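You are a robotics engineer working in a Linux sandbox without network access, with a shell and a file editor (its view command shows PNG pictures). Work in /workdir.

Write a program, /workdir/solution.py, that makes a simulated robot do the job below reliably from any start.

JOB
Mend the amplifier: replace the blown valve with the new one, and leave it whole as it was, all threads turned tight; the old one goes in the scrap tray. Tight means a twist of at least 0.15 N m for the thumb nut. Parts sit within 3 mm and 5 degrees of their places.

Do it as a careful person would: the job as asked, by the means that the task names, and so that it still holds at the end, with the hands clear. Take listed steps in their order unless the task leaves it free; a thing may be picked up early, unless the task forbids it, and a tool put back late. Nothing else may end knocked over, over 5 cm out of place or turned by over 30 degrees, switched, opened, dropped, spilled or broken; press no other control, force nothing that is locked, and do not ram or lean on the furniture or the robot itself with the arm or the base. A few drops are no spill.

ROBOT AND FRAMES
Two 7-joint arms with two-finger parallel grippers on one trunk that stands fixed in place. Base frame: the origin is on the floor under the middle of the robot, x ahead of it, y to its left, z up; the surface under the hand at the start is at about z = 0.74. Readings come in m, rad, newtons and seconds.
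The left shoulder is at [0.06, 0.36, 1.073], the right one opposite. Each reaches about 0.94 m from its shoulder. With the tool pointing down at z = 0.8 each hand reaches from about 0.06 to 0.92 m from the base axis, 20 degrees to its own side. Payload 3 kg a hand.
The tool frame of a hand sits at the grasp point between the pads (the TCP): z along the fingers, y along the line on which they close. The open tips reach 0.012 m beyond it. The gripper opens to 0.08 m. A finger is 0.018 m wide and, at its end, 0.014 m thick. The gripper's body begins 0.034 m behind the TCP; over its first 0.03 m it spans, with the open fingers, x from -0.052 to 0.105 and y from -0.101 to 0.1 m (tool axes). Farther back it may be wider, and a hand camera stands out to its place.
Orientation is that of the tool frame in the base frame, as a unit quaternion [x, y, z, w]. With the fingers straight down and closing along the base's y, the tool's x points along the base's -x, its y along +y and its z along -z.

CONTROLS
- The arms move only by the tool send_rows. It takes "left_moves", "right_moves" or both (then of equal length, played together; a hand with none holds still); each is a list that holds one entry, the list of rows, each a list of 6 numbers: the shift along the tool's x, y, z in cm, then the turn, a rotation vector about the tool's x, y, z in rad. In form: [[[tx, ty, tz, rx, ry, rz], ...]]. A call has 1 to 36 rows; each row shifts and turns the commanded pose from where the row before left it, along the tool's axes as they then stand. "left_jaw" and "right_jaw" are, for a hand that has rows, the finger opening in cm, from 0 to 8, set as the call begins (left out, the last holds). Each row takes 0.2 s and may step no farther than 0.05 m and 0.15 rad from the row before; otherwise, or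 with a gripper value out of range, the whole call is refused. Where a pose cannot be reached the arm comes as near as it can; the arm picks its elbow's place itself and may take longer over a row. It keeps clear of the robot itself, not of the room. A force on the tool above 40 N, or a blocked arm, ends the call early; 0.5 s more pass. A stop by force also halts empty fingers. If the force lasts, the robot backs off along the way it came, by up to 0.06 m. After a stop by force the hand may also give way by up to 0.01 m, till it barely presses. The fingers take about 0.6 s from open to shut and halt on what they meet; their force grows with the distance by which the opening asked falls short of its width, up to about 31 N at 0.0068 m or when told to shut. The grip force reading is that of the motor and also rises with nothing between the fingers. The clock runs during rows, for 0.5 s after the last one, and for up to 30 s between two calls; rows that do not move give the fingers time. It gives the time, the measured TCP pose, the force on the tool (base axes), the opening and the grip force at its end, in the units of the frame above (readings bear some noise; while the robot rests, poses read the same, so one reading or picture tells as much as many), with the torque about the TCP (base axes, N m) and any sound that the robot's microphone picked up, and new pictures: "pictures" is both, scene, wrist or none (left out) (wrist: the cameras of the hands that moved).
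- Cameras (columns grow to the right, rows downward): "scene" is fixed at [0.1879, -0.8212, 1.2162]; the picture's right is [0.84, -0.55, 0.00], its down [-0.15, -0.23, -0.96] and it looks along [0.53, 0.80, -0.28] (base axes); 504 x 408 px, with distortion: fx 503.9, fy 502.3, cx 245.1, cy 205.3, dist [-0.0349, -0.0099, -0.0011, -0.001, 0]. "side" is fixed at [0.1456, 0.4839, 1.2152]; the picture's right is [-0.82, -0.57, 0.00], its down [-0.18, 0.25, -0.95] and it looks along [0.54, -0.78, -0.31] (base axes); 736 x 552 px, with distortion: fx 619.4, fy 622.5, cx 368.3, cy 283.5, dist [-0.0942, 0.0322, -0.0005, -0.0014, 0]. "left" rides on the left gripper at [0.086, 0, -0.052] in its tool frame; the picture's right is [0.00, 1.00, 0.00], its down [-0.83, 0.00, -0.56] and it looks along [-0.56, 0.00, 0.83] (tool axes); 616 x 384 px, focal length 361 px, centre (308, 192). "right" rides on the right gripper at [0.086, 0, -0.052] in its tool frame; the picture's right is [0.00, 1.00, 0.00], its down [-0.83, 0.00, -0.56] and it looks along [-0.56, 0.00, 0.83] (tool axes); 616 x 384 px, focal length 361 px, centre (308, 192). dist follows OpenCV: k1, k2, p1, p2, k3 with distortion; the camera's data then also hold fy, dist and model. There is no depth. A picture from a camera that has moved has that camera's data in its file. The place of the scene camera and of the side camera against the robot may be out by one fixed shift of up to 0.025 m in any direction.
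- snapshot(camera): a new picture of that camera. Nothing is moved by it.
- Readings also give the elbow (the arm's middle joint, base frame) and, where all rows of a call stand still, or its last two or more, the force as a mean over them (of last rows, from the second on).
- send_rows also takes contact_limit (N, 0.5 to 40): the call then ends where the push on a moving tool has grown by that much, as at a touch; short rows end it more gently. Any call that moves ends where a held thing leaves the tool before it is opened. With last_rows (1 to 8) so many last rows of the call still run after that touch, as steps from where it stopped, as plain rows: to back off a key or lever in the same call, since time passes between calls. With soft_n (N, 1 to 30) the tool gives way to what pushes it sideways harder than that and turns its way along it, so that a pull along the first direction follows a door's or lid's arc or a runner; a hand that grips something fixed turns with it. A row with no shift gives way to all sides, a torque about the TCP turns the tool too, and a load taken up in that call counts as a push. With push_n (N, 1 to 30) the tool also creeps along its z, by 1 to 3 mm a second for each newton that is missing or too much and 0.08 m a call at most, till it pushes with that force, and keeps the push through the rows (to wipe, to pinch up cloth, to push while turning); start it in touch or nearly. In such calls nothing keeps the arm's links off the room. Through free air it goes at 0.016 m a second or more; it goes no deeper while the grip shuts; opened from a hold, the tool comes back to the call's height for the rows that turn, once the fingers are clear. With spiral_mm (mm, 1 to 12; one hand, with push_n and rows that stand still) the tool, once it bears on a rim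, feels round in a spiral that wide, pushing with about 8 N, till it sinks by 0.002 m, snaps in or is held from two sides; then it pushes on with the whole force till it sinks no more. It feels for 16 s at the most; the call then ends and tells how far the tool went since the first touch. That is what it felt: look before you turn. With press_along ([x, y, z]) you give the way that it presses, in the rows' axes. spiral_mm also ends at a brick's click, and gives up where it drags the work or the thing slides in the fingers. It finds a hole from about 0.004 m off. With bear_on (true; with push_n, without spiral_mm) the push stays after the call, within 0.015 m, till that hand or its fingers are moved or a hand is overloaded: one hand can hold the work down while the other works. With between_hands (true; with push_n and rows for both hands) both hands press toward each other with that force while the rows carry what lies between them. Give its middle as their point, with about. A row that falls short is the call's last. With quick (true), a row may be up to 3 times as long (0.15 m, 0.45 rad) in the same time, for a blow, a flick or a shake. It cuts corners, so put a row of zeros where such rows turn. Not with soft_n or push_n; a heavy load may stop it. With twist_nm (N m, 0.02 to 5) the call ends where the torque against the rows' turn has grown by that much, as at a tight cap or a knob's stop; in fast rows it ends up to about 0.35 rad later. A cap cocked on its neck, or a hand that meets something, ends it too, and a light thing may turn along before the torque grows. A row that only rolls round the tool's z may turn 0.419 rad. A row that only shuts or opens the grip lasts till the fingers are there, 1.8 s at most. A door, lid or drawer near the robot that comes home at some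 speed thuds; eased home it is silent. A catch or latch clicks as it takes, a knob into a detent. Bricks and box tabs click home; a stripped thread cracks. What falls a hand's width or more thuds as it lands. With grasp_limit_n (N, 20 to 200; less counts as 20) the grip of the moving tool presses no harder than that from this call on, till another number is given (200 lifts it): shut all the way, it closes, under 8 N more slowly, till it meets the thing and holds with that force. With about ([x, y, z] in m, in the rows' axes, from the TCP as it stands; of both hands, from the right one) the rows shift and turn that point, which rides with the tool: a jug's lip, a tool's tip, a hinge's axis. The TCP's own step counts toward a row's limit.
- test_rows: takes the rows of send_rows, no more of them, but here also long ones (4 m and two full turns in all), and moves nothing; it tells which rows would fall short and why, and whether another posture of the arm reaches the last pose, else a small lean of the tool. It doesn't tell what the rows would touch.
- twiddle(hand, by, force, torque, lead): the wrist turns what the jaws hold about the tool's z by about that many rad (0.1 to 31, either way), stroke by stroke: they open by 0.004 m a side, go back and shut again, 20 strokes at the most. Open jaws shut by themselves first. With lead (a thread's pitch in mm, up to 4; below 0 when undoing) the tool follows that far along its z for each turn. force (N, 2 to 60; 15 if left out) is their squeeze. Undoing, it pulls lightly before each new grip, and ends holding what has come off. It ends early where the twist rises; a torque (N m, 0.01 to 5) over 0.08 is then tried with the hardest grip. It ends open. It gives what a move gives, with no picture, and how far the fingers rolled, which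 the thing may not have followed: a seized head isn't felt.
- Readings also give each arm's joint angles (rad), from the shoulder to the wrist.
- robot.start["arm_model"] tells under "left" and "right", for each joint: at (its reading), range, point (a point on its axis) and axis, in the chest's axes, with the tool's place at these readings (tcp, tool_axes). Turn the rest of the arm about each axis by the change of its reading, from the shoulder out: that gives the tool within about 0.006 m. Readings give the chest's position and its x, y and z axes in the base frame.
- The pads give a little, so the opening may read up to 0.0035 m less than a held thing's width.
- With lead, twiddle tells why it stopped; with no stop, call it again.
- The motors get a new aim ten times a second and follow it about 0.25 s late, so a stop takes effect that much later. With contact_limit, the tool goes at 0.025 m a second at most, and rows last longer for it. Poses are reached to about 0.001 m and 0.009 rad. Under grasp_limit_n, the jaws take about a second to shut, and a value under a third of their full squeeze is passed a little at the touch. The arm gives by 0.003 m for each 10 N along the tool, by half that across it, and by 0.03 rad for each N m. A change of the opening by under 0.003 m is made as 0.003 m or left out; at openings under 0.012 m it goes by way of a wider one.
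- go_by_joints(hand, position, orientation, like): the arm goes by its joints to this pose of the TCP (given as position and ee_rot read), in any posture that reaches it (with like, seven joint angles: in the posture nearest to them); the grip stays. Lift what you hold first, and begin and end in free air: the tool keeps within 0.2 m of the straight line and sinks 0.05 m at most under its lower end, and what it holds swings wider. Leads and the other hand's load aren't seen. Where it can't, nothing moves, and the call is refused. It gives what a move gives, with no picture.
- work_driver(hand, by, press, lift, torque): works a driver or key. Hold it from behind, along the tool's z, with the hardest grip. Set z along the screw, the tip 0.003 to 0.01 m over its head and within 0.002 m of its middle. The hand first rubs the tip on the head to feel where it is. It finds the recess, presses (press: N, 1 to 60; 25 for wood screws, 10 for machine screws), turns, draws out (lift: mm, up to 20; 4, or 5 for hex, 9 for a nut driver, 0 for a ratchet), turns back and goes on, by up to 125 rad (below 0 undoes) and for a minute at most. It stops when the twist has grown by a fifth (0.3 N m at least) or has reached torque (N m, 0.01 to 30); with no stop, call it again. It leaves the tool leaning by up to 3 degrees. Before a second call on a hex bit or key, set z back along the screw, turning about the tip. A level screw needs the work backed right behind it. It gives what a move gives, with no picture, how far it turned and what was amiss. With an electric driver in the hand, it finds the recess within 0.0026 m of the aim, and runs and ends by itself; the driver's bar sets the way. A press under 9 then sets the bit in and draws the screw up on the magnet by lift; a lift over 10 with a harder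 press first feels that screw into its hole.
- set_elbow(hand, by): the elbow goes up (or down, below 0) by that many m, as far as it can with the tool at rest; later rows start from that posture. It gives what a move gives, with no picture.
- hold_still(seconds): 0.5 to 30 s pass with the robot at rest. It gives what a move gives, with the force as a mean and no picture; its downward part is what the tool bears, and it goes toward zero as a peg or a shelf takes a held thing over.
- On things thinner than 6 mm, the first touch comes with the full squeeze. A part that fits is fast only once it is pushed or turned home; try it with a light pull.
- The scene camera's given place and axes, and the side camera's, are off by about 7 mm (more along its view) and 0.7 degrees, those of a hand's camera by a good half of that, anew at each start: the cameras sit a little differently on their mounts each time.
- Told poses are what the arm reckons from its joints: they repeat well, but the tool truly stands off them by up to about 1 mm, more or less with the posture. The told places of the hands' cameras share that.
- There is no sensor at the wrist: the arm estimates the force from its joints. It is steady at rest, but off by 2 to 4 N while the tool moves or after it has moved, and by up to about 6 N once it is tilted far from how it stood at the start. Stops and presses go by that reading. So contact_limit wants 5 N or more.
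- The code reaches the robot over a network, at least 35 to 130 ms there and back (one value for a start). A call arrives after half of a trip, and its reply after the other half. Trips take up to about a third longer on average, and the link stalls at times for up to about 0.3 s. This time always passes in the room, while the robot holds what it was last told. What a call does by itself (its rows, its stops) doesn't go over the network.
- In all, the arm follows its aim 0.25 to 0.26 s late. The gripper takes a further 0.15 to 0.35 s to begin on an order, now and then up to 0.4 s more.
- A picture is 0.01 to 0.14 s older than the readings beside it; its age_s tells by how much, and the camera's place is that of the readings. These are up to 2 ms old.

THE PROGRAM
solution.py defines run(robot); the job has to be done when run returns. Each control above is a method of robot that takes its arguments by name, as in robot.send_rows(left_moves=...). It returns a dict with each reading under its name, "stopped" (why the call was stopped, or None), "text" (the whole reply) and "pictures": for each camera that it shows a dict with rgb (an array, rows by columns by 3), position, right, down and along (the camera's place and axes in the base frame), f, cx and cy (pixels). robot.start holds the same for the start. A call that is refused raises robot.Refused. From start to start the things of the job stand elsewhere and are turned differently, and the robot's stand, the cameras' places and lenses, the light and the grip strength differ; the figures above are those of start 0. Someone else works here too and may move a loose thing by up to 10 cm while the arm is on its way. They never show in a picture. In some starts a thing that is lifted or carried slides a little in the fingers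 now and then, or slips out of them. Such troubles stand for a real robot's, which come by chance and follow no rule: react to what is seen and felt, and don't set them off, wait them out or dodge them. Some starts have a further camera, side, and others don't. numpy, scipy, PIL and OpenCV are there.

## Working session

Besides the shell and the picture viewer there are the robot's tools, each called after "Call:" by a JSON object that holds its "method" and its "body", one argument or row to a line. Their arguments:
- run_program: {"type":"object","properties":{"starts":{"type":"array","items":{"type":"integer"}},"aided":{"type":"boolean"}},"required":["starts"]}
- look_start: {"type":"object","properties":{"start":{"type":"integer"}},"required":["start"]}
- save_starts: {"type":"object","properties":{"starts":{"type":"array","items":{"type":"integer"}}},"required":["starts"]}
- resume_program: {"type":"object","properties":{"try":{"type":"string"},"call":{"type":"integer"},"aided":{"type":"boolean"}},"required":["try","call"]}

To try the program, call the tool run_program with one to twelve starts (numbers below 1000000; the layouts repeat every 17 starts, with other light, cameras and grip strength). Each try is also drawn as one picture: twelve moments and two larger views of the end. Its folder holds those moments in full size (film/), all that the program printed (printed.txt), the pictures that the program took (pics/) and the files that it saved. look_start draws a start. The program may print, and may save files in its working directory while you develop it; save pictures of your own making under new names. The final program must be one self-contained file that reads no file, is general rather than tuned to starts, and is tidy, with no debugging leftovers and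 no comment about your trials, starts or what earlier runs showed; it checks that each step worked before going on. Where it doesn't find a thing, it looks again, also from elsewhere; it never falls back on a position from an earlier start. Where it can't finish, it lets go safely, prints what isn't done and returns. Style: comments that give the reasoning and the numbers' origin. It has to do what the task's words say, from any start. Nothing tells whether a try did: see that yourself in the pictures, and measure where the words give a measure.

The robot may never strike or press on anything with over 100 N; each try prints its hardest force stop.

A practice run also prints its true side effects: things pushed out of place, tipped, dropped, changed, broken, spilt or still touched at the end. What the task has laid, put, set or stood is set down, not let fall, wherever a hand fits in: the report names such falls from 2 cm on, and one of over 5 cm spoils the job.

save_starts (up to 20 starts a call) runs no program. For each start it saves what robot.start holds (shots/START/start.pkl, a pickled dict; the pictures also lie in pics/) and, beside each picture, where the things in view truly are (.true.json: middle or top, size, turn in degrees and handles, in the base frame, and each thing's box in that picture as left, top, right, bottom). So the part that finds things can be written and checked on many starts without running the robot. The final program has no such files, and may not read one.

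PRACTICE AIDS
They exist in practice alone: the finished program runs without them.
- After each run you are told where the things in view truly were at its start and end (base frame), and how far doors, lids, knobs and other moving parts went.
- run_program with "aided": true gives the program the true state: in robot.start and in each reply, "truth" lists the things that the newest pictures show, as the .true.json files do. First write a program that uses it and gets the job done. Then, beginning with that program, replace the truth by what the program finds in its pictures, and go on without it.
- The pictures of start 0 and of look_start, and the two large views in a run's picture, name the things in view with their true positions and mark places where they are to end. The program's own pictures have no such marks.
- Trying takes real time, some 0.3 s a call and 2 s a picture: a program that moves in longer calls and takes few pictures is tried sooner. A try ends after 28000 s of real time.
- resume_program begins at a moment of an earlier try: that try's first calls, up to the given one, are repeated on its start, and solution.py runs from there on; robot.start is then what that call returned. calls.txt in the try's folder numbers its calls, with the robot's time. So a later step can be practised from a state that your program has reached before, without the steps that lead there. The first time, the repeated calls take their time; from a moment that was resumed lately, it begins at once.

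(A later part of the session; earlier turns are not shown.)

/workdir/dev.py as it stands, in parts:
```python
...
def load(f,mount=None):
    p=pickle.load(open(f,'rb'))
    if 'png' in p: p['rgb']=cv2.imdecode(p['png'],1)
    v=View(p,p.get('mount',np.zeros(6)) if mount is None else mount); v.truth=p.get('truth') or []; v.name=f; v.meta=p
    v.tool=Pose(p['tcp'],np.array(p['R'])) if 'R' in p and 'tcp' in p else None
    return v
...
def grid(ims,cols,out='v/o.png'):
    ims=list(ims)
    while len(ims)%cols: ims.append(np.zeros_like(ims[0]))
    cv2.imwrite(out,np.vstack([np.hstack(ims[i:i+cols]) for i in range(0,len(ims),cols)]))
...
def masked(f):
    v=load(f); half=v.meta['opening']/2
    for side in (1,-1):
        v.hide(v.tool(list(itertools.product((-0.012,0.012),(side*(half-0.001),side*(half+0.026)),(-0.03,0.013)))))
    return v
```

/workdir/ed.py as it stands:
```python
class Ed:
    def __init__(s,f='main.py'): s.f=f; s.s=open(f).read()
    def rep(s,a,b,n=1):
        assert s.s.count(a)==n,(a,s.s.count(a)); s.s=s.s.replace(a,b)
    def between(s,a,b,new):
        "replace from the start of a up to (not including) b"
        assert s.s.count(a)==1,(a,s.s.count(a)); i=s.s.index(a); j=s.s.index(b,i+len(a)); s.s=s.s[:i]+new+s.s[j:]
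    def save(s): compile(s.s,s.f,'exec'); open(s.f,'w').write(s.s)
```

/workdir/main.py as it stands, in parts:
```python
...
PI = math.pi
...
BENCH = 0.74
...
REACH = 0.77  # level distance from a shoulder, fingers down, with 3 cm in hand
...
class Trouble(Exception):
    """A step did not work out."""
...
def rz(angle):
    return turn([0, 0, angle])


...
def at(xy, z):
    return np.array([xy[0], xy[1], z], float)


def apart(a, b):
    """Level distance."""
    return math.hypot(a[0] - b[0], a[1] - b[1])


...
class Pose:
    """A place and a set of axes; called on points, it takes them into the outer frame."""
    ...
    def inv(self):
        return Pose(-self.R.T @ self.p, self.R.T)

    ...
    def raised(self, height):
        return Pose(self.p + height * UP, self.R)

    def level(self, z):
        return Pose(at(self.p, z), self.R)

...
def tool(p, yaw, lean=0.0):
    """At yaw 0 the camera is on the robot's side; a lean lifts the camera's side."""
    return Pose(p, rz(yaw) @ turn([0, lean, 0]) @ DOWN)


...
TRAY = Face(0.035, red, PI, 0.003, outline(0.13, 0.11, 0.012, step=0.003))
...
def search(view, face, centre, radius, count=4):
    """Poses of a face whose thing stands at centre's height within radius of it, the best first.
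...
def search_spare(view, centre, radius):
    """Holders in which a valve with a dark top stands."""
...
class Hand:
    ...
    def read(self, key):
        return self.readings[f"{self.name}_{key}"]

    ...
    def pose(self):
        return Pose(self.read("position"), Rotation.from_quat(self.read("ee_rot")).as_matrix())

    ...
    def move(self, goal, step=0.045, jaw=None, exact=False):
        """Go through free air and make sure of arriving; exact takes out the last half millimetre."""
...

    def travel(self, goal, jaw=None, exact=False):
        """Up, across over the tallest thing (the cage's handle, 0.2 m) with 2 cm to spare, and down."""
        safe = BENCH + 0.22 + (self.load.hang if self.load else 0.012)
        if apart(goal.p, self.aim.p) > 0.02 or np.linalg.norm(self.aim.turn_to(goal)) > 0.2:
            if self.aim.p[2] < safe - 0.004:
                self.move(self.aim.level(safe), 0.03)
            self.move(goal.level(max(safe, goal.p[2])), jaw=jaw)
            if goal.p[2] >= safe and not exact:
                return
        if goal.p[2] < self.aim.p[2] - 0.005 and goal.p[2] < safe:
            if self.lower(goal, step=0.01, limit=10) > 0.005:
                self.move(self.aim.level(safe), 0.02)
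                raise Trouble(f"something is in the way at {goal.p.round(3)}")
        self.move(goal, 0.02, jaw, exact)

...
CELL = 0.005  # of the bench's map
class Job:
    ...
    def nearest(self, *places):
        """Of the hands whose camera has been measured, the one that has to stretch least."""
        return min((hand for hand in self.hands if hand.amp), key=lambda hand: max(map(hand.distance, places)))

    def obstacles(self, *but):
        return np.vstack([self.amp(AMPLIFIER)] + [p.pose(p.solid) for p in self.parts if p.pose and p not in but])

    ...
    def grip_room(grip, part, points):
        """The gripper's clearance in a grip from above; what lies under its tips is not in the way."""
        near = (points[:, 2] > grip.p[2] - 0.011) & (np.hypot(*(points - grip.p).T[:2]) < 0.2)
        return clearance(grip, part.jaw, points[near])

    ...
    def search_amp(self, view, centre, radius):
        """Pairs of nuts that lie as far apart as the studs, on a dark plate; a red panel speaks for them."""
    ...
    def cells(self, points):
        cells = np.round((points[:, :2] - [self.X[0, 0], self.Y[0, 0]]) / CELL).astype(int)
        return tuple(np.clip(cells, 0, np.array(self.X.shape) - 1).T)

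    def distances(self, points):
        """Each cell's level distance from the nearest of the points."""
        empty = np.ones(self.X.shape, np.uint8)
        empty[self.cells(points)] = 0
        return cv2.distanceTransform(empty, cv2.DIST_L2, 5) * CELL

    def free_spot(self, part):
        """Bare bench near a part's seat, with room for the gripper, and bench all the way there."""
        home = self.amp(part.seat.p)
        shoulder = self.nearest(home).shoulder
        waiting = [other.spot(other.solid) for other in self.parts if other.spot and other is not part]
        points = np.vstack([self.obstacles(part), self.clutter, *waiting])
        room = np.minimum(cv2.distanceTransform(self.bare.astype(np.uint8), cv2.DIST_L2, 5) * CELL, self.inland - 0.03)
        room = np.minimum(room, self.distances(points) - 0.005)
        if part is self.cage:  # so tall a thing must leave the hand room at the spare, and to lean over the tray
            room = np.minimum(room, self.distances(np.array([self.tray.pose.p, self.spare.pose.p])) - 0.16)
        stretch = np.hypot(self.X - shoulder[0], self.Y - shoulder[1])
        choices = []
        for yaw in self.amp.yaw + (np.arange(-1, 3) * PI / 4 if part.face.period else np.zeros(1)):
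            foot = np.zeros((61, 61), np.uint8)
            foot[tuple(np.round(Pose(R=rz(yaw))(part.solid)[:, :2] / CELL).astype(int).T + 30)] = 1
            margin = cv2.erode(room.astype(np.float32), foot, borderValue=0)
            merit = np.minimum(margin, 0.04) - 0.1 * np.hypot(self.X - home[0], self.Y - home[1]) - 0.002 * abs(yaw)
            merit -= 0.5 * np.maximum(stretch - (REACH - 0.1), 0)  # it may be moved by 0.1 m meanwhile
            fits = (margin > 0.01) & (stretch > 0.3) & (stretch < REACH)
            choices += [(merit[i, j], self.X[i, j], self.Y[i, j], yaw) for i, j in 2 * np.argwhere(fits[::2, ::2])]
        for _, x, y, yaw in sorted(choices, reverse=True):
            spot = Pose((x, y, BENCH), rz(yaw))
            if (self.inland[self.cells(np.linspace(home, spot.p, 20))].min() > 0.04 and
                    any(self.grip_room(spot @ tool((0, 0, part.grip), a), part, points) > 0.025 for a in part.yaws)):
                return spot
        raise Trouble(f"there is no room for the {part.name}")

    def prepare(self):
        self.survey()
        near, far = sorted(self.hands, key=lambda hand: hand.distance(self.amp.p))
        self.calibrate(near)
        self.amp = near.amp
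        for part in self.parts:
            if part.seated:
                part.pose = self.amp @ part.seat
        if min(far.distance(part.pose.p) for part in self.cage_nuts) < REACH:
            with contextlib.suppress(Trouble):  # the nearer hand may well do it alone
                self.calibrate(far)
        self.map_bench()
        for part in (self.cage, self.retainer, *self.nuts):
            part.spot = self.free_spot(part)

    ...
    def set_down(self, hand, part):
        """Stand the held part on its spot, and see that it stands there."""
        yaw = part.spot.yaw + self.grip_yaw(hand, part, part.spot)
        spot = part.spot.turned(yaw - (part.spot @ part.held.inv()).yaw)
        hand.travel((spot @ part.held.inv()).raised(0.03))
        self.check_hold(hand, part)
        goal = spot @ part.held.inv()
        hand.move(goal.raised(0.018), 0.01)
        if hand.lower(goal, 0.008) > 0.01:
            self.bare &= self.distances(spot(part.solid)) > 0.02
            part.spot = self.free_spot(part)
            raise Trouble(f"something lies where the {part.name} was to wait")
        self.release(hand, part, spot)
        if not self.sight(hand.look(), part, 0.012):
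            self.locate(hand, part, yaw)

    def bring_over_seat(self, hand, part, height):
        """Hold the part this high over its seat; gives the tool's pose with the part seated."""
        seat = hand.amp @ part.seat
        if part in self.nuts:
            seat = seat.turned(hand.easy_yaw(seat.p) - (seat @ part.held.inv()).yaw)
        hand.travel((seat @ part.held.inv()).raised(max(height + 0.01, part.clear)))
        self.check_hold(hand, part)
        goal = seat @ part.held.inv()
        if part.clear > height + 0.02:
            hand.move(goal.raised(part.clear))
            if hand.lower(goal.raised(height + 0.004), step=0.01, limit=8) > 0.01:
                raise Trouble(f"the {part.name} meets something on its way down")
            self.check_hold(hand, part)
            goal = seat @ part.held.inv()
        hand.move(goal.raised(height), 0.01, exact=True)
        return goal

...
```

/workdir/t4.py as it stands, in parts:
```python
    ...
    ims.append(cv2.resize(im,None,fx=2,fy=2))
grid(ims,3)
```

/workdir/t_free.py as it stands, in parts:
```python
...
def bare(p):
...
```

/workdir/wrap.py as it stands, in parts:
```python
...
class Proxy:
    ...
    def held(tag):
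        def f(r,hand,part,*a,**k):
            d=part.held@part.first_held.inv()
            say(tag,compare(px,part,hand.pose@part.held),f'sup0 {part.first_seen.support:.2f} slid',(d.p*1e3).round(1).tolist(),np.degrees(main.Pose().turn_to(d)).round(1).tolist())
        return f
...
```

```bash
            self.locate(self.use(self.nearest(self.tray.pose.p)), self.tray, 0)
        self.lay_in_tray(self.take(self.old, self.tray.pose), self.old)

    def lay_in_tray(self, hand, part):
        self.check_hold(hand, part)
        self.locate(hand, self.tray, hand.easy_yaw(self.tray.pose.p) - 1.5 * hand.side)
        allowed = 0.008
        for pose in self.laying_poses(hand, part):
            upright, above = tool(at(pose.p, BENCH + 0.3), pose.yaw), pose.raised(0.14)
            hand.travel(upright)
            if not hand.in_reach(hand.line(hand.aim, above, 0.045) + hand.line(above, pose, 0.045)):
                continue
            hand.move(above)
            hand.lower(pose.raised(0.06), step=0.01, limit=8)
            there = self.sight(hand.look(), self.tray, 0.012)
            if there:
                hand.lower(pose.raised(0.015), step=0.01, limit=8)
            down = there and hand.lower(pose, 0.01) < allowed
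            if down:
                hand.load = None
                hand.grip(part.jaw)
            hand.move(above, 0.025)
            hand.move(upright)
            if down:
                return
            if not there:
                raise Trouble("the tray has been moved")
            allowed = min(allowed + 0.006, 0.02)
        raise Trouble(f"the {part.name} does not get down to the tray's floor")

    def check_tray(self):
        """A valve that lies in the tray hides a fifth of its red floor."""
        hand = self.use(self.nearest(self.tray.pose.p))
        self.locate(hand, self.tray, hand.easy_yaw(self.tray.pose.p))
        floor = block(0.1, 0.08, 0) + TRAY_FLOOR * UP
        view = hand.look()
        self.cover = 1 - view.sample(red(view), view.project(self.tray.pose(floor))).mean()

    def read_mark(self, hand, part):
        """Give the valve's pose the yaw of its mark, read at last from straight in front of it."""
        base, yaw = part.pose((0, 0, 0.025)), hand.amp.yaw
        for _ in range(3):
            for view in self.views(hand, base, yaw, [(swing, 0.22) for swing in (0, 1.3, -1.3, 2.6, -2.6)]):
                pose = upright_valve(view, part.pose)
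                mark = mark_yaw(view, pose) if pose.support > 0.4 else None
                if mark is not None:
                    break
            else:
                break
            part.pose, yaw = Pose(pose.p, rz(mark)), mark
            if abs(wrap(mark - hand.aim.yaw)) < 0.35:
                return
        raise Trouble(f"the mark of the {part.name} is not to be seen")

    def push_home(self, hand):
        """Push harder step by step till the pins snap in, or at last hold against a pull."""
        if any("snap" in hand.push(force)["text"] for force in (12, 18, 24, 30)):
            hand.push(1, 1.0)
            return True
        reply = hand.send(hand.line(hand.aim, hand.aim.raised(-0.014), 0.002), contact_limit=34)
        hand.push(1, 2.0)
        return "snap" in reply["text"] or not self.comes_away(hand)

    def plug_in(self, hand, part):
        for _ in range(2):
            goal = self.bring_over_seat(hand, part, 0.02)
            high = hand.lower(goal, 0.002)
            if high > 0.005:  # the spigot stands on the socket
                hand.push(8, spiral_mm=4)
                high = hand.pose.p[2] - goal.p[2]
            if high < 0.005 and self.push_home(hand):
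                return self.release(hand, part, hand.amp @ part.seat, seated=True)
            hand.move(hand.aim.level(goal.p[2] + 0.022), 0.004)
        raise Trouble(f"the {part.name} does not go home")

    def fit_spare(self):
        """The key lets the valve in up to 12 degrees askew; 5 are allowed, so over 3 it is set anew."""
        part = self.spare
        for allowed in np.radians([3, 3, 5]):
            if not part.seated or abs(wrap(part.pose.yaw - self.amp.yaw)) > allowed:
                self.plug_in(self.take(part, self.amp @ part.seat), part)
            self.read_mark(self.active, part)
            if abs(wrap(part.pose.yaw - self.amp.yaw)) < allowed:
                return
        raise Trouble(f"the mark of the {part.name} does not face the front")

    # -- all of it

    def steps(self):
        return [("find the parts", self.prepare),
                *((f"take off the {part.name}", functools.partial(self.put_aside, part))
                  for part in (*self.cage_nuts, self.cage, self.retainer_nut, self.retainer)),
                ("tell which valve is blown", self.pick_blown),
                ("lay the blown valve in the tray", self.scrap_old),
                ("see that it lies there", self.check_tray),
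                ("fit the new valve", self.fit_spare),
                ("put the retainer back", functools.partial(self.put_back, self.retainer)),
                ("do up the retainer's nut", functools.partial(self.do_up, self.retainer_nut)),
                ("put the cage back", functools.partial(self.put_back, self.cage)),
                *((f"do up the {part.name}", functools.partial(self.do_up, part)) for part in self.cage_nuts)]

    def back_off(self):
        """Get the working hand out of whatever it was at."""
        hand = self.active
        hand.aim = hand.pose
        if not hand.load:
            hand.grip(min(max(hand.read("opening") + 0.015, 0.04), 0.08))
        hand.send(hand.line(hand.aim, hand.aim.raised(0.05), 0.01), free=True)
        return hand

    def attempt(self, step):
        """A step goes on from the state that it finds, so after a mishap it is just taken up again."""
        mishap = None
        for _ in range(TRIES):
            try:
                if mishap:
                    hand = self.back_off()
                    if not isinstance(mishap, Slipped):
                        if hand.load is self.cage:  # it would block the camera's view
                            self.set_down(hand, self.cage)
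                        self.follow_amp(hand)
                return step()
            except self.failures as failure:
                mishap = failure
        raise mishap

    def let_go_safely(self):
        """Put down what is still held: on its spot, or a valve in the tray, where it cannot roll away."""
        hand = self.back_off()
        if hand.load:
            (self.set_down if hand.load.spot else self.lay_in_tray)(hand, hand.load)

    def stand_clear(self):
        for hand in self.hands:
            hand.travel(hand.rest)


def run(robot):
    job = Job(robot)
    steps = job.steps()
    try:
        while steps:
            job.attempt(steps[0][1])
            del steps[0]
        print("The new valve is in, the old one in the tray, and the amplifier is closed and tight.")
    except job.failures as failure:
        print(f"Stopped: {failure}. Not done: {'; '.join(name for name, _ in steps)}.")
        with contextlib.suppress(*job.failures):
            job.let_go_safely()
    with contextlib.suppress(*job.failures):
        job.stand_clear()
EOF
python e1.py && sed -i 's/^import itertools$/import functools\nimport itertools/' main.py && python - <<'EOF'
from ed import Ed
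e=Ed()
e.rep('''
    def let_go(self, opening):
        self.load = None
        self.grip(opening)
''','')
e.save()
e=Ed('wrap.py')
e.rep("after('take_hold',held('HOLD')); ","""
    sih=J.__dict__['seen_in_hand'].__func__
    def newsih(view,hand,part,*a):
        r=sih(view,hand,part,*a)
        if not hand.load: say('HOLD',compare(px,part,hand.pose@part.held),f'sup0 {r.support:.2f}')
        return r
    J.seen_in_hand=staticmethod(newsih)
    after('check_tray',lambda r:say('NOTE cover',round(float(px.job.cover),2),[(t['centre'],t['tilt']) for t in px.truth if t['name'] in('blown valve','scrap tray')]))
    after('see_panel',lambda r,hand:say('PANEL',r and (((hand.amp.inv()@r).p*1e3).round(1).tolist(),round(math.degrees(r.yaw-hand.amp.yaw),2),round(r.support,2))))
    """.lstrip())
e.rep("say('SPOT',part.name,part.hand.name,","say('SPOT',part.name,")
e.rep("""            hh=[x for x""","""            if 'do_up' in w and (name=='twiddle' or w.endswith('stroke')):
                T=[t for t in rep.get('truth') or [] if t['name']=='thumb nut']
                if T: t=min(T,key=lambda t:np.linalg.norm(t['centre']-P.p)); print('    NUT',t['centre'],t['yaw'],t['tilt'],file=s.log)
            hh=[x for x""")
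e.save()
EOF
cat > t8.py <<'EOF'
from dev import *
import sys,time
class R: 
    Refused=KeyError
    start={f'{h}_{k}':v for h in('left','right') for k,v in (('position',[0,0,1]),('ee_rot',[0,1,0,0]))}
ims=[]
for s in (0,1,2,3,4,6,7,10):
    j=Job(R()); X,Y=j.X,j.Y; t0=time.time()
    fs=sorted(glob.glob(f'runs/020_start{s}/p*survey.pkl')); acc=np.zeros((*X.shape,3)); wsum=np.zeros(X.shape); T={}
    for f in fs:
        v=masked(f); j.bare|=bare_bench(v,X,Y)
        for t in v.truth: T[t['name']]=t
        px=v.project(np.stack([X,Y,0*X+BENCH],-1)); w=v.sample(v.usable,px)/(0.003+(X-v.camera.p[0])**2+(Y-v.camera.p[1])**2)**4
        acc+=v.sample(v.rgb,px)*w[...,None]; wsum+=w
    j.amp=Pose(at(T['valve cage']['centre'],BENCH)); j.tray.pose=Pose(at(T['scrap tray']['centre'],BENCH),rz(np.radians(T['scrap tray']['yaw']+90))); j.spare.pose=Pose(at(T['valve holder']['centre'],SPARE_FOOT))
    for p in j.parts:
        if p.seated: p.pose=j.amp@p.seat
    for h in j.hands:
        if min(h.distance(p.pose.p) for p in j.cage_nuts)<REACH: h.amp=j.amp
    j.map_bench()
    im=(acc/np.maximum(wsum,1e-9)[...,None])[:,:,::-1].astype(np.uint8).copy(); im=cv2.resize(im,None,fx=2.5,fy=2.5)
    P=lambda p:(int((p[1]+0.7)*500),int((p[0]-0.2)*500))
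    b=cv2.resize((j.inland>0).astype(np.uint8),None,fx=2.5,fy=2.5,interpolation=0); cv2.drawContours(im,cv2.findContours(b,cv2.RETR_LIST,cv2.CHAIN_APPROX_NONE)[0],-1,(0,255,0),1)
    for p in j.clutter: cv2.circle(im,P(p),1,(255,0,255),-1)
    for p in (j.cage,j.retainer,*j.nuts):
        p.spot=j.free_spot(p); h=j.nearest(p.pose.p)
        cv2.polylines(im,[cv2.convexHull(np.array([P(q) for q in p.spot(p.solid)]))],True,(255,0,0) if h.side>0 else (0,0,255),2); cv2.line(im,P(p.pose.p),P(p.spot.p),(255,255,0),1)
    h=j.nearest(j.tray.pose.p,j.amp.p); j.old.held=tool((0,0,0.075),0).inv()
    for p in (j.cage,j.retainer,*j.nuts): p.pose=p.spot
    L=j.laying_poses(h,j.old); cv2.line(im,P(L[0].p),P(L[0]((0,0,-0.27))),(0,255,255),2)
    print(s,len(L),round(time.time()-t0,1),[round(j.nearest(j.amp(p.seat.p)).distance(p.spot.p),2) for p in (j.cage,j.retainer,*j.nuts)])
    im=im[::-1,::-1].copy(); cv2.putText(im,str(s),(5,20),0,0.7,(0,255,255),2); ims.append(im)
grid(ims,2)
EOF
python t8.py
```

```text
Traceback (most recent call last):
  File "/workdir/t8.py", line 26, in <module>
    p.spot=j.free_spot(p); h=j.nearest(p.pose.p)
           ~~~~~~~~~~~^^^
  File "/workdir/main.py", line 848, in free_spot
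    raise Trouble(f"there is no room for the {part.name}")
main.Trouble: there is no room for the left cage nut
```

View /workdir/v/o.png

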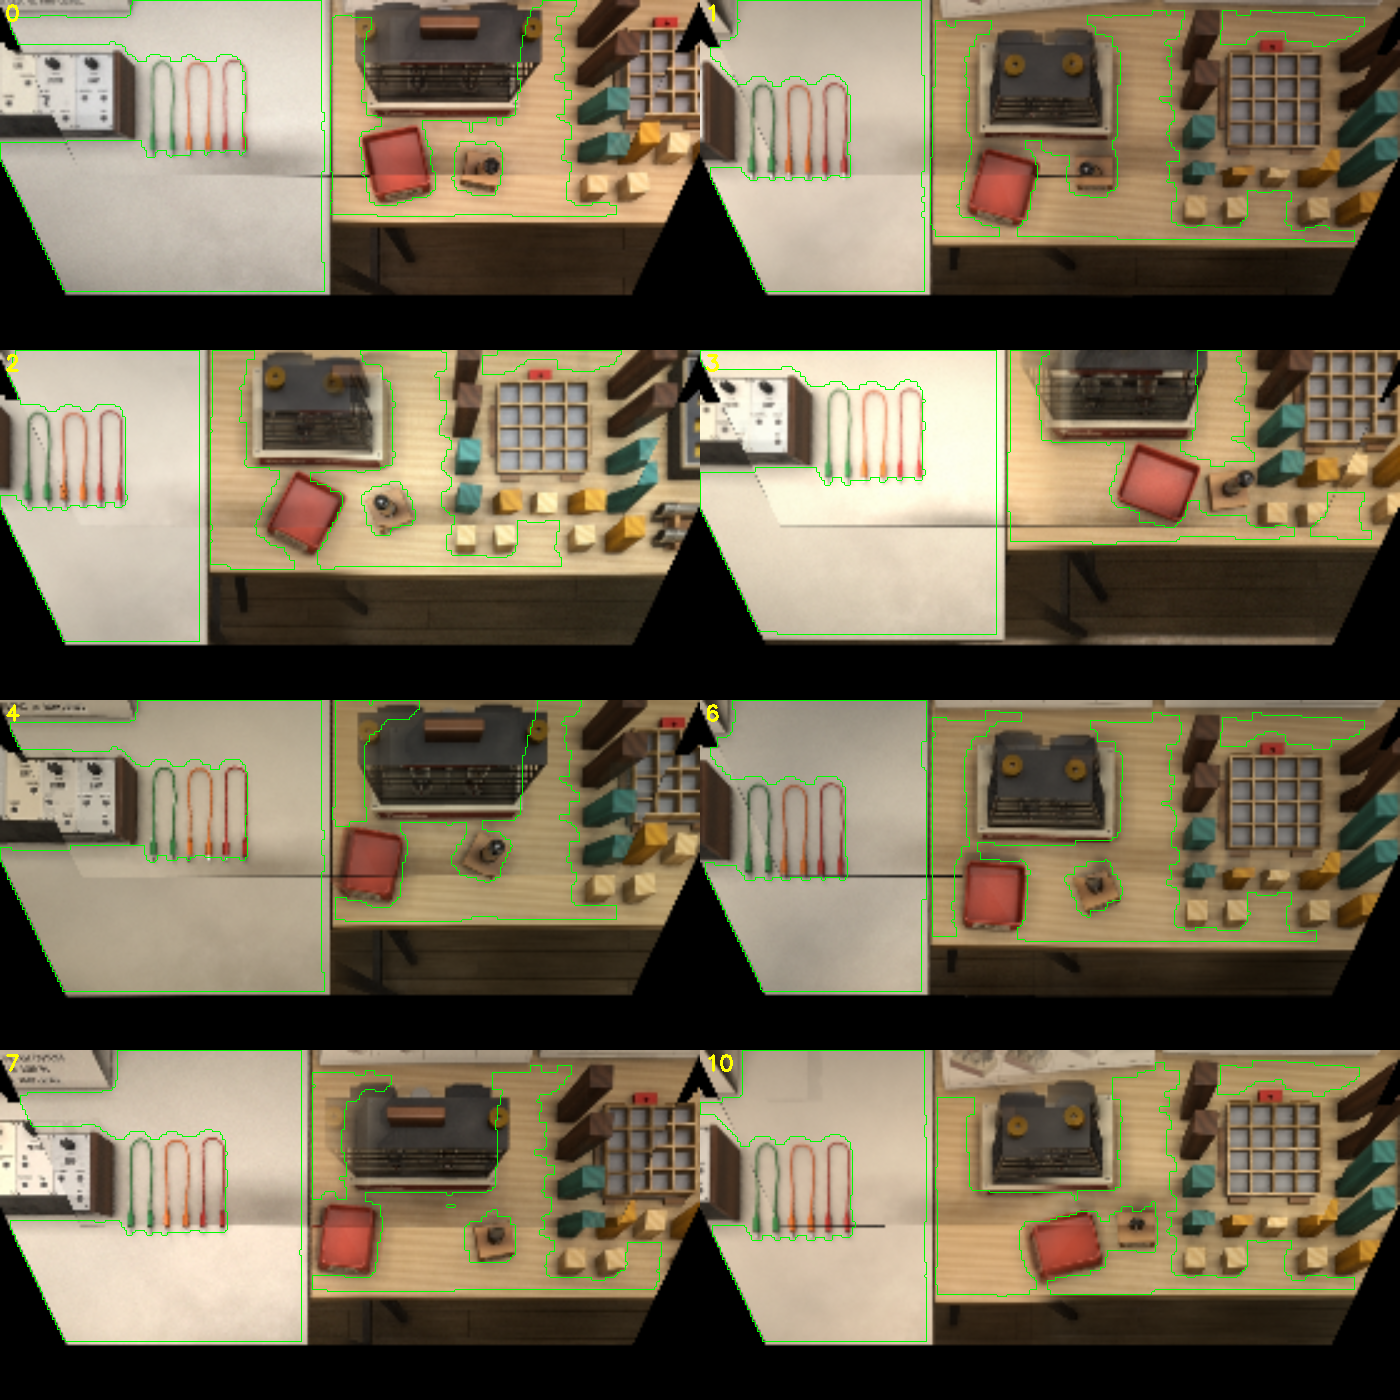

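```bash
cd /workdir && python - <<'EOF'
s=open('t8.py').read()
s=s.replace("        p.spot=j.free_spot(p); h=j.nearest(p.pose.p)\n","        try: p.spot=j.free_spot(p); h=j.nearest(p.pose.p)\n        except Trouble as t: print(s,t); p.spot=Pose((0.3,-0.6,BENCH)); continue\n")
s=s.replace("im=im[::-1,::-1].copy();","im=im[::-1,::-1][:,130:630].copy();").replace("grid(ims,2)","grid(ims,3)")
open('t8.py','w').write(s)
EOF
python t8.py
```

```text
0 there is no room for the left cage nut
0 there is no room for the retainer's nut
0 6 10.7 [0.67, 0.72, 0.73, 0.34, 0.34]
1 there is no room for the right cage nut
1 10 8.9 [0.6, 0.35, 0.34, 0.42, 0.37]
2 11 5.4 [0.65, 0.42, 0.76, 0.46, 0.38]Traceback (most recent call last):
  File "/workdir/t8.py", line 15, in <module>
    j.amp=Pose(at(T['valve cage']['centre'],BENCH)); j.tray.pose=Pose(at(T['scrap tray']['centre'],BENCH),rz(np.radians(T['scrap tray']['yaw']+90))); j.spare.pose=Pose(at(T['valve holder']['centre'],SPARE_FOOT))
                                                                                                                                                                           ~^^^^^^^^^^^^^^^^
KeyError: 'valve holder'
```

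```bash
cd /workdir && python - <<'EOF'
s=open('t8.py').read()
s=s.replace("for t in v.truth: T[t['name']]=t","for t in v.truth: T['sp' if t['name']=='valve' and t['centre'][2]<0.8 else t['name']]=t").replace("T['valve holder']","T['sp']")
open('t8.py','w').write(s)
EOF
python t8.py
```

```text
0 there is no room for the left cage nut
0 there is no room for the retainer's nut
0 6 10.8 [0.67, 0.72, 0.73, 0.34, 0.34]
1 there is no room for the right cage nut
1 10 8.9 [0.6, 0.35, 0.34, 0.42, 0.37]
2 11 5.2 [0.65, 0.42, 0.76, 0.46, 0.38]
3 there is no room for the retainer's nut
3 8 8.9 [0.7, 0.63, 0.76, 0.76, 0.34]
4 there is no room for the retainer's nut
4 6 9.6 [0.69, 0.46, 0.49, 0.74, 0.34]
6 there is no room for the right cage nut
6 10 6.6 [0.64, 0.41, 0.34, 0.4, 0.33]Traceback (most recent call last):
  File "/workdir/t8.py", line 15, in <module>
    j.amp=Pose(at(T['valve cage']['centre'],BENCH)); j.tray.pose=Pose(at(T['scrap tray']['centre'],BENCH),rz(np.radians(T['scrap tray']['yaw']+90))); j.spare.pose=Pose(at(T['sp']['centre'],SPARE_FOOT))
                                                                         ~^^^^^^^^^^^^^^
KeyError: 'scrap tray'
```

View /workdir/v/o.png

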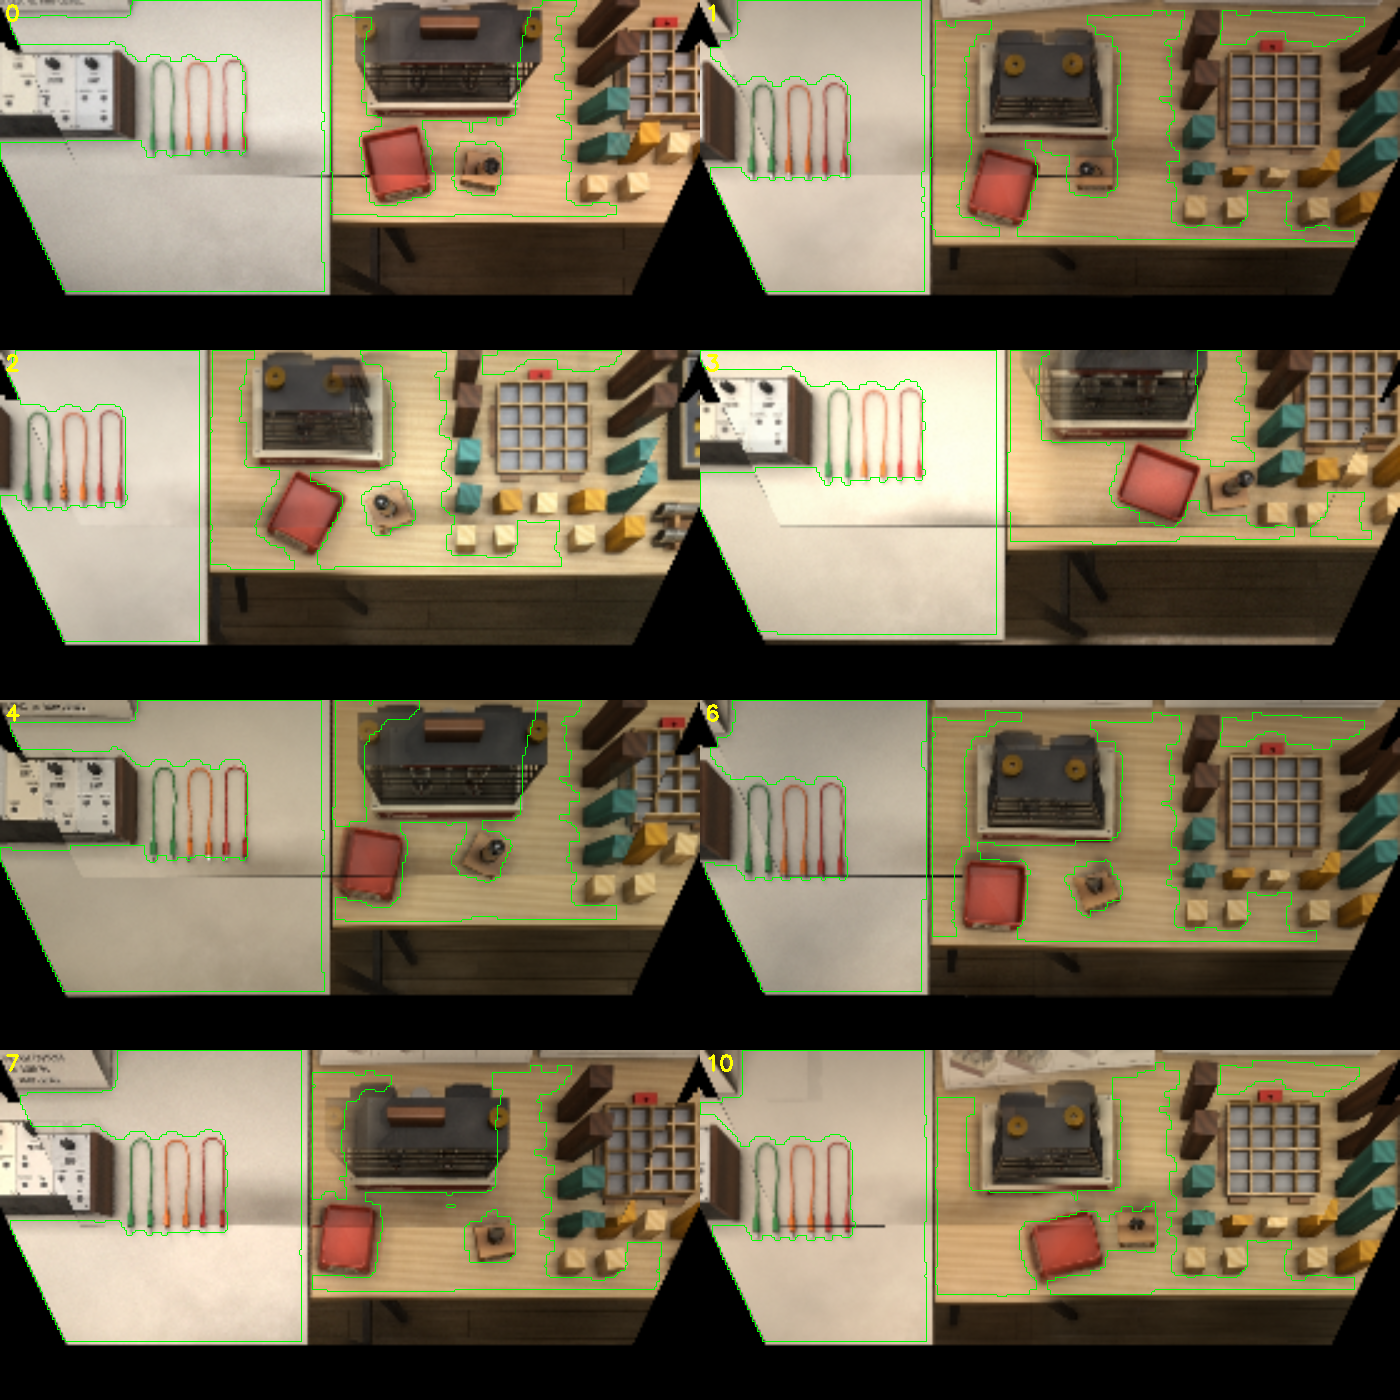

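```bash
cd /workdir && rm v/o.png; sed -i 's/part, points) > 0.025 for a in part.yaws/part, points) > 0.01 for a in part.yaws/' main.py && python - <<'EOF'
s=open('t8.py').read()
i=s.index("    j.amp=Pose(at(T["); k=s.index("    for p in j.parts:")
s=s[:i]+"""    import os
    if not os.path.exists(f'v/b{s}.pkl'):
        best={}
        for f in fs:
            v=masked(f); m=at(v.tool.p+[0.15,0,0],BENCH)
            for key,found in (('a',j.search_amp(v,m,0.35)),('t',[t for t in search(v,TRAY,m,0.35) if t.score>0.55]),('s',search_spare(v,m,0.35))):
                if found and (key not in best or found[0].score>best[key].score): best[key]=found[0]
        pickle.dump(best,open(f'v/b{s}.pkl','wb'))
    b=pickle.load(open(f'v/b{s}.pkl','rb')); j.amp,j.tray.pose,j.spare.pose=b['a'],b['t'],b['s']; t0=time.time()
"""+s[k:]
open('t8.py','w').write(s)
EOF
python t8.py
```

```text
0 8 2.6 [0.67, 0.72, 0.48, 0.62, 0.73]
1 9 1.2 [0.64, 0.41, 0.48, 0.43, 0.57]
2 11 1.7 [0.65, 0.42, 0.59, 0.51, 0.48]
3 there is no room for the retainer's nut
3 8 6.0 [0.7, 0.64, 0.76, 0.74, 0.34]
4 7 1.3 [0.69, 0.69, 0.5, 0.52, 0.46]
6 9 2.8 [0.6, 0.37, 0.55, 0.45, 0.69]
7 10 5.8 [0.76, 0.48, 0.67, 0.71, 0.77]
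10 9 5.2 [0.6, 0.49, 0.77, 0.4, 0.41]
```

View /workdir/v/o.png

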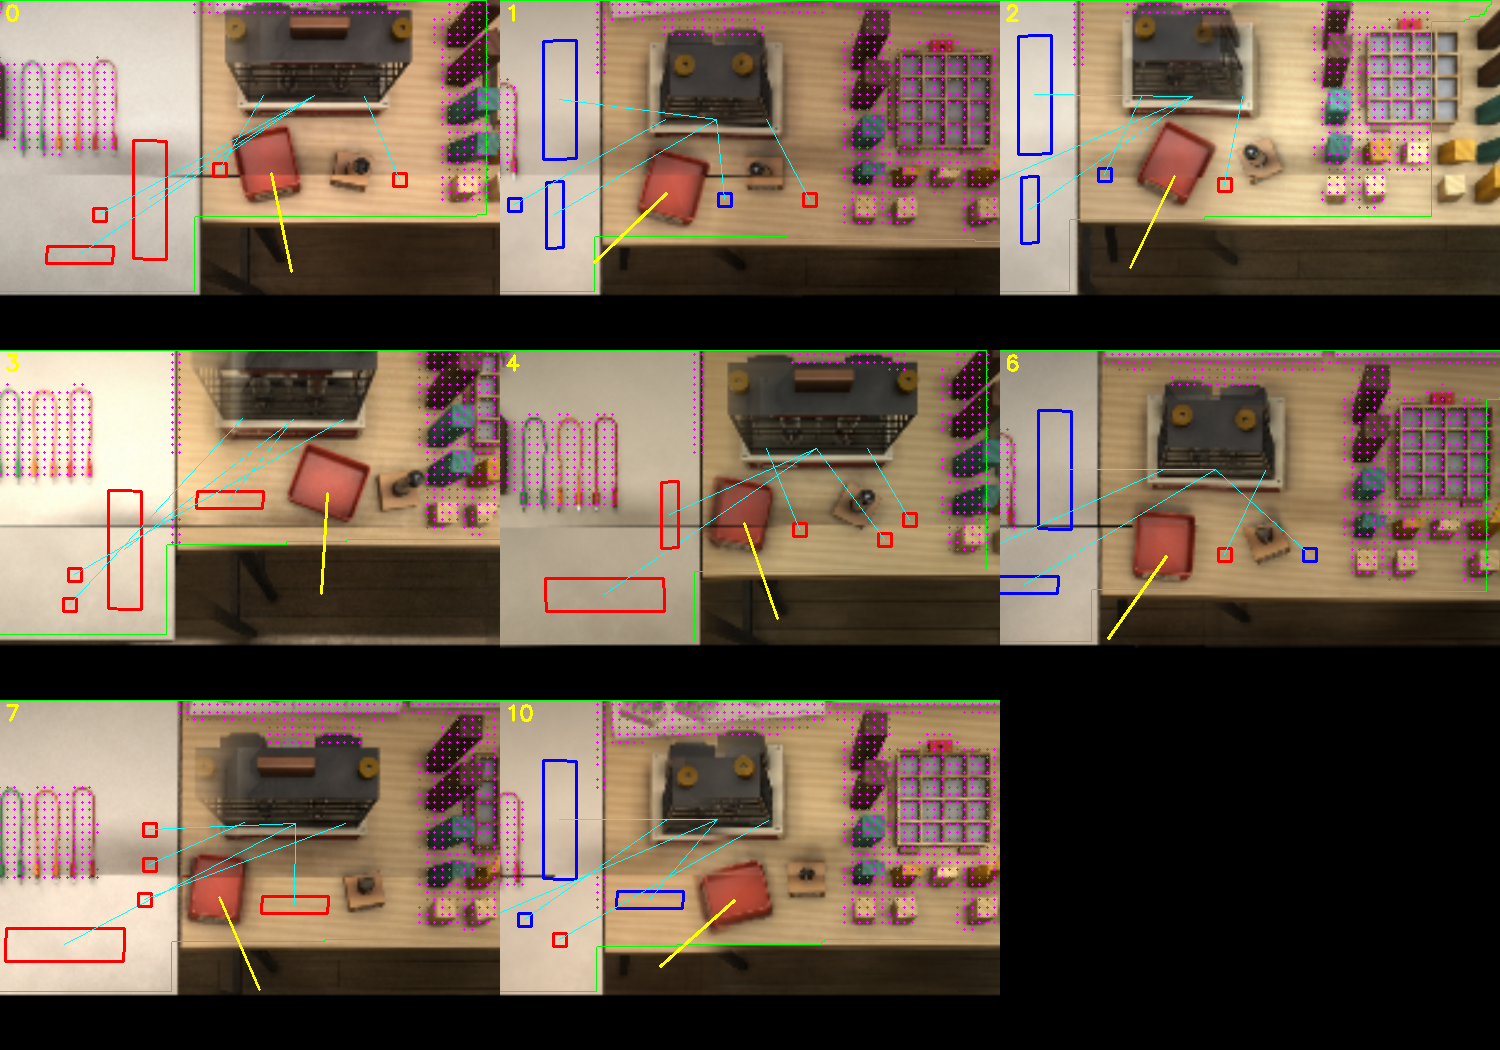

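```bash
cd /workdir && python - <<'EOF'
from ed import Ed
e=Ed()
e.rep('''    def travel(self, goal, jaw=None, exact=False):''','''    def travel(self, goal, jaw=None, exact=False, via=None):''')
e.rep('''            self.move(goal.level(max(safe, goal.p[2])), jaw=jaw)
''','''            if via is not None:
                self.move(Pose(at(via, safe), self.aim.R))
            self.move(goal.level(max(safe, goal.p[2])), jaw=jaw)
''')
e.between('    def free_spot(self, part):','    def prepare(self):','''    def free_spot(self, part):
        """Bare bench near a part's seat, away from the edge, and with room for the gripper."""
        home = self.amp(part.seat.p)
        shoulder = self.nearest(home).shoulder
        waiting = [other for other in self.parts if other.spot and other is not part]
        points = np.vstack([self.obstacles(part), self.clutter, *(other.spot(other.solid) for other in waiting)])
        room = np.minimum(cv2.distanceTransform(self.bare.astype(np.uint8), cv2.DIST_L2, 5) * CELL, self.inland - 0.03)
        room = np.minimum(room, self.distances(points) - 0.005)
        if part is self.cage:  # so tall a thing must leave the gripper's half width free round the others
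            others = [self.tray.pose.p, self.spare.pose.p, *(other.spot.p for other in waiting)]
            room = np.minimum(room, self.distances(np.array(others)) - 0.105)
        stretch = np.hypot(self.X - shoulder[0], self.Y - shoulder[1])
        choices = []
        for yaw in self.amp.yaw + (np.arange(-1, 3) * PI / 4 if part.face.period else np.zeros(1)):
            foot = np.zeros((61, 61), np.uint8)
            foot[tuple(np.round(Pose(R=rz(yaw))(part.solid)[:, :2] / CELL).astype(int).T + 30)] = 1
            margin = cv2.erode(room.astype(np.float32), foot, borderValue=0)
            merit = np.minimum(margin, 0.025) - 0.1 * np.hypot(self.X - home[0], self.Y - home[1]) - 0.002 * abs(yaw)
            merit -= 0.3 * np.maximum(stretch - (REACH - 0.07), 0)  # someone may move it farther off
            fits = (margin > 0.005) & (stretch > 0.28) & (stretch < REACH)
            choices += [(merit[i, j], self.X[i, j], self.Y[i, j], yaw) for i, j in 2 * np.argwhere(fits[::2, ::2])]
        for _, x, y, yaw in sorted(choices, reverse=True):
            spot = Pose((x, y, BENCH), rz(yaw))
            if any(self.grip_room(spot @ tool((0, 0, part.grip), a), part, points) > 0.01 for a in part.yaws):
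                return spot
        raise Trouble(f"there is no room for the {part.name}")

    def carry(self, hand, goal):
        """Take a load to a pose by a way that stays over the bench, so that a slip cannot end on the floor."""
        def over_bench(a, b):
            return self.inland[self.cells(np.linspace(a[:2], b[:2], 20))].min() > 0.04

        start, via = hand.aim.p, None
        if not over_bench(start, goal.p):
            corners = sorted(zip(self.X[::4, ::4].flat, self.Y[::4, ::4].flat), key=lambda p: apart(start, p) + apart(p, goal.p))
            via = next((p for p in corners[:400] if over_bench(start, p) and over_bench(p, goal.p)), None)
        hand.travel(goal, via=via)

''')
e.rep("for part in (self.cage, self.retainer, *self.nuts):\n            part.spot","for part in (self.retainer, *self.nuts, self.cage):\n            part.spot")
e.rep("hand.travel((spot @ part.held.inv()).raised(0.03))","self.carry(hand, (spot @ part.held.inv()).raised(0.03))")
e.rep("hand.travel((seat @ part.held.inv()).raised(max(height + 0.01, part.clear)))","self.carry(hand, (seat @ part.held.inv()).raised(max(height + 0.01, part.clear)))")
e.save()
EOF
sed -i 's/for p in (j.cage,j.retainer,\*j.nuts):$/for p in (j.retainer,*j.nuts,j.cage):/' t8.py; rm v/o.png; python t8.py
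```

```text
0 15 3.0 [0.76, 0.7, 0.48, 0.62, 0.63]
1 8 1.9 [0.33, 0.6, 0.48, 0.57, 0.49]
2 13 1.5 [0.48, 0.65, 0.59, 0.53, 0.49]
3 there is no room for the cage
3 8 5.6 [0.34, 0.63, 0.55, 0.7, 0.66]
4 6 2.5 [0.68, 0.49, 0.5, 0.7, 0.46]
6 8 2.0 [0.35, 0.61, 0.57, 0.5, 0.69]
7 there is no room for the cage
7 14 6.0 [0.34, 0.48, 0.7, 0.67, 0.64]
10 9 3.3 [0.37, 0.49, 0.45, 0.61, 0.55]
```

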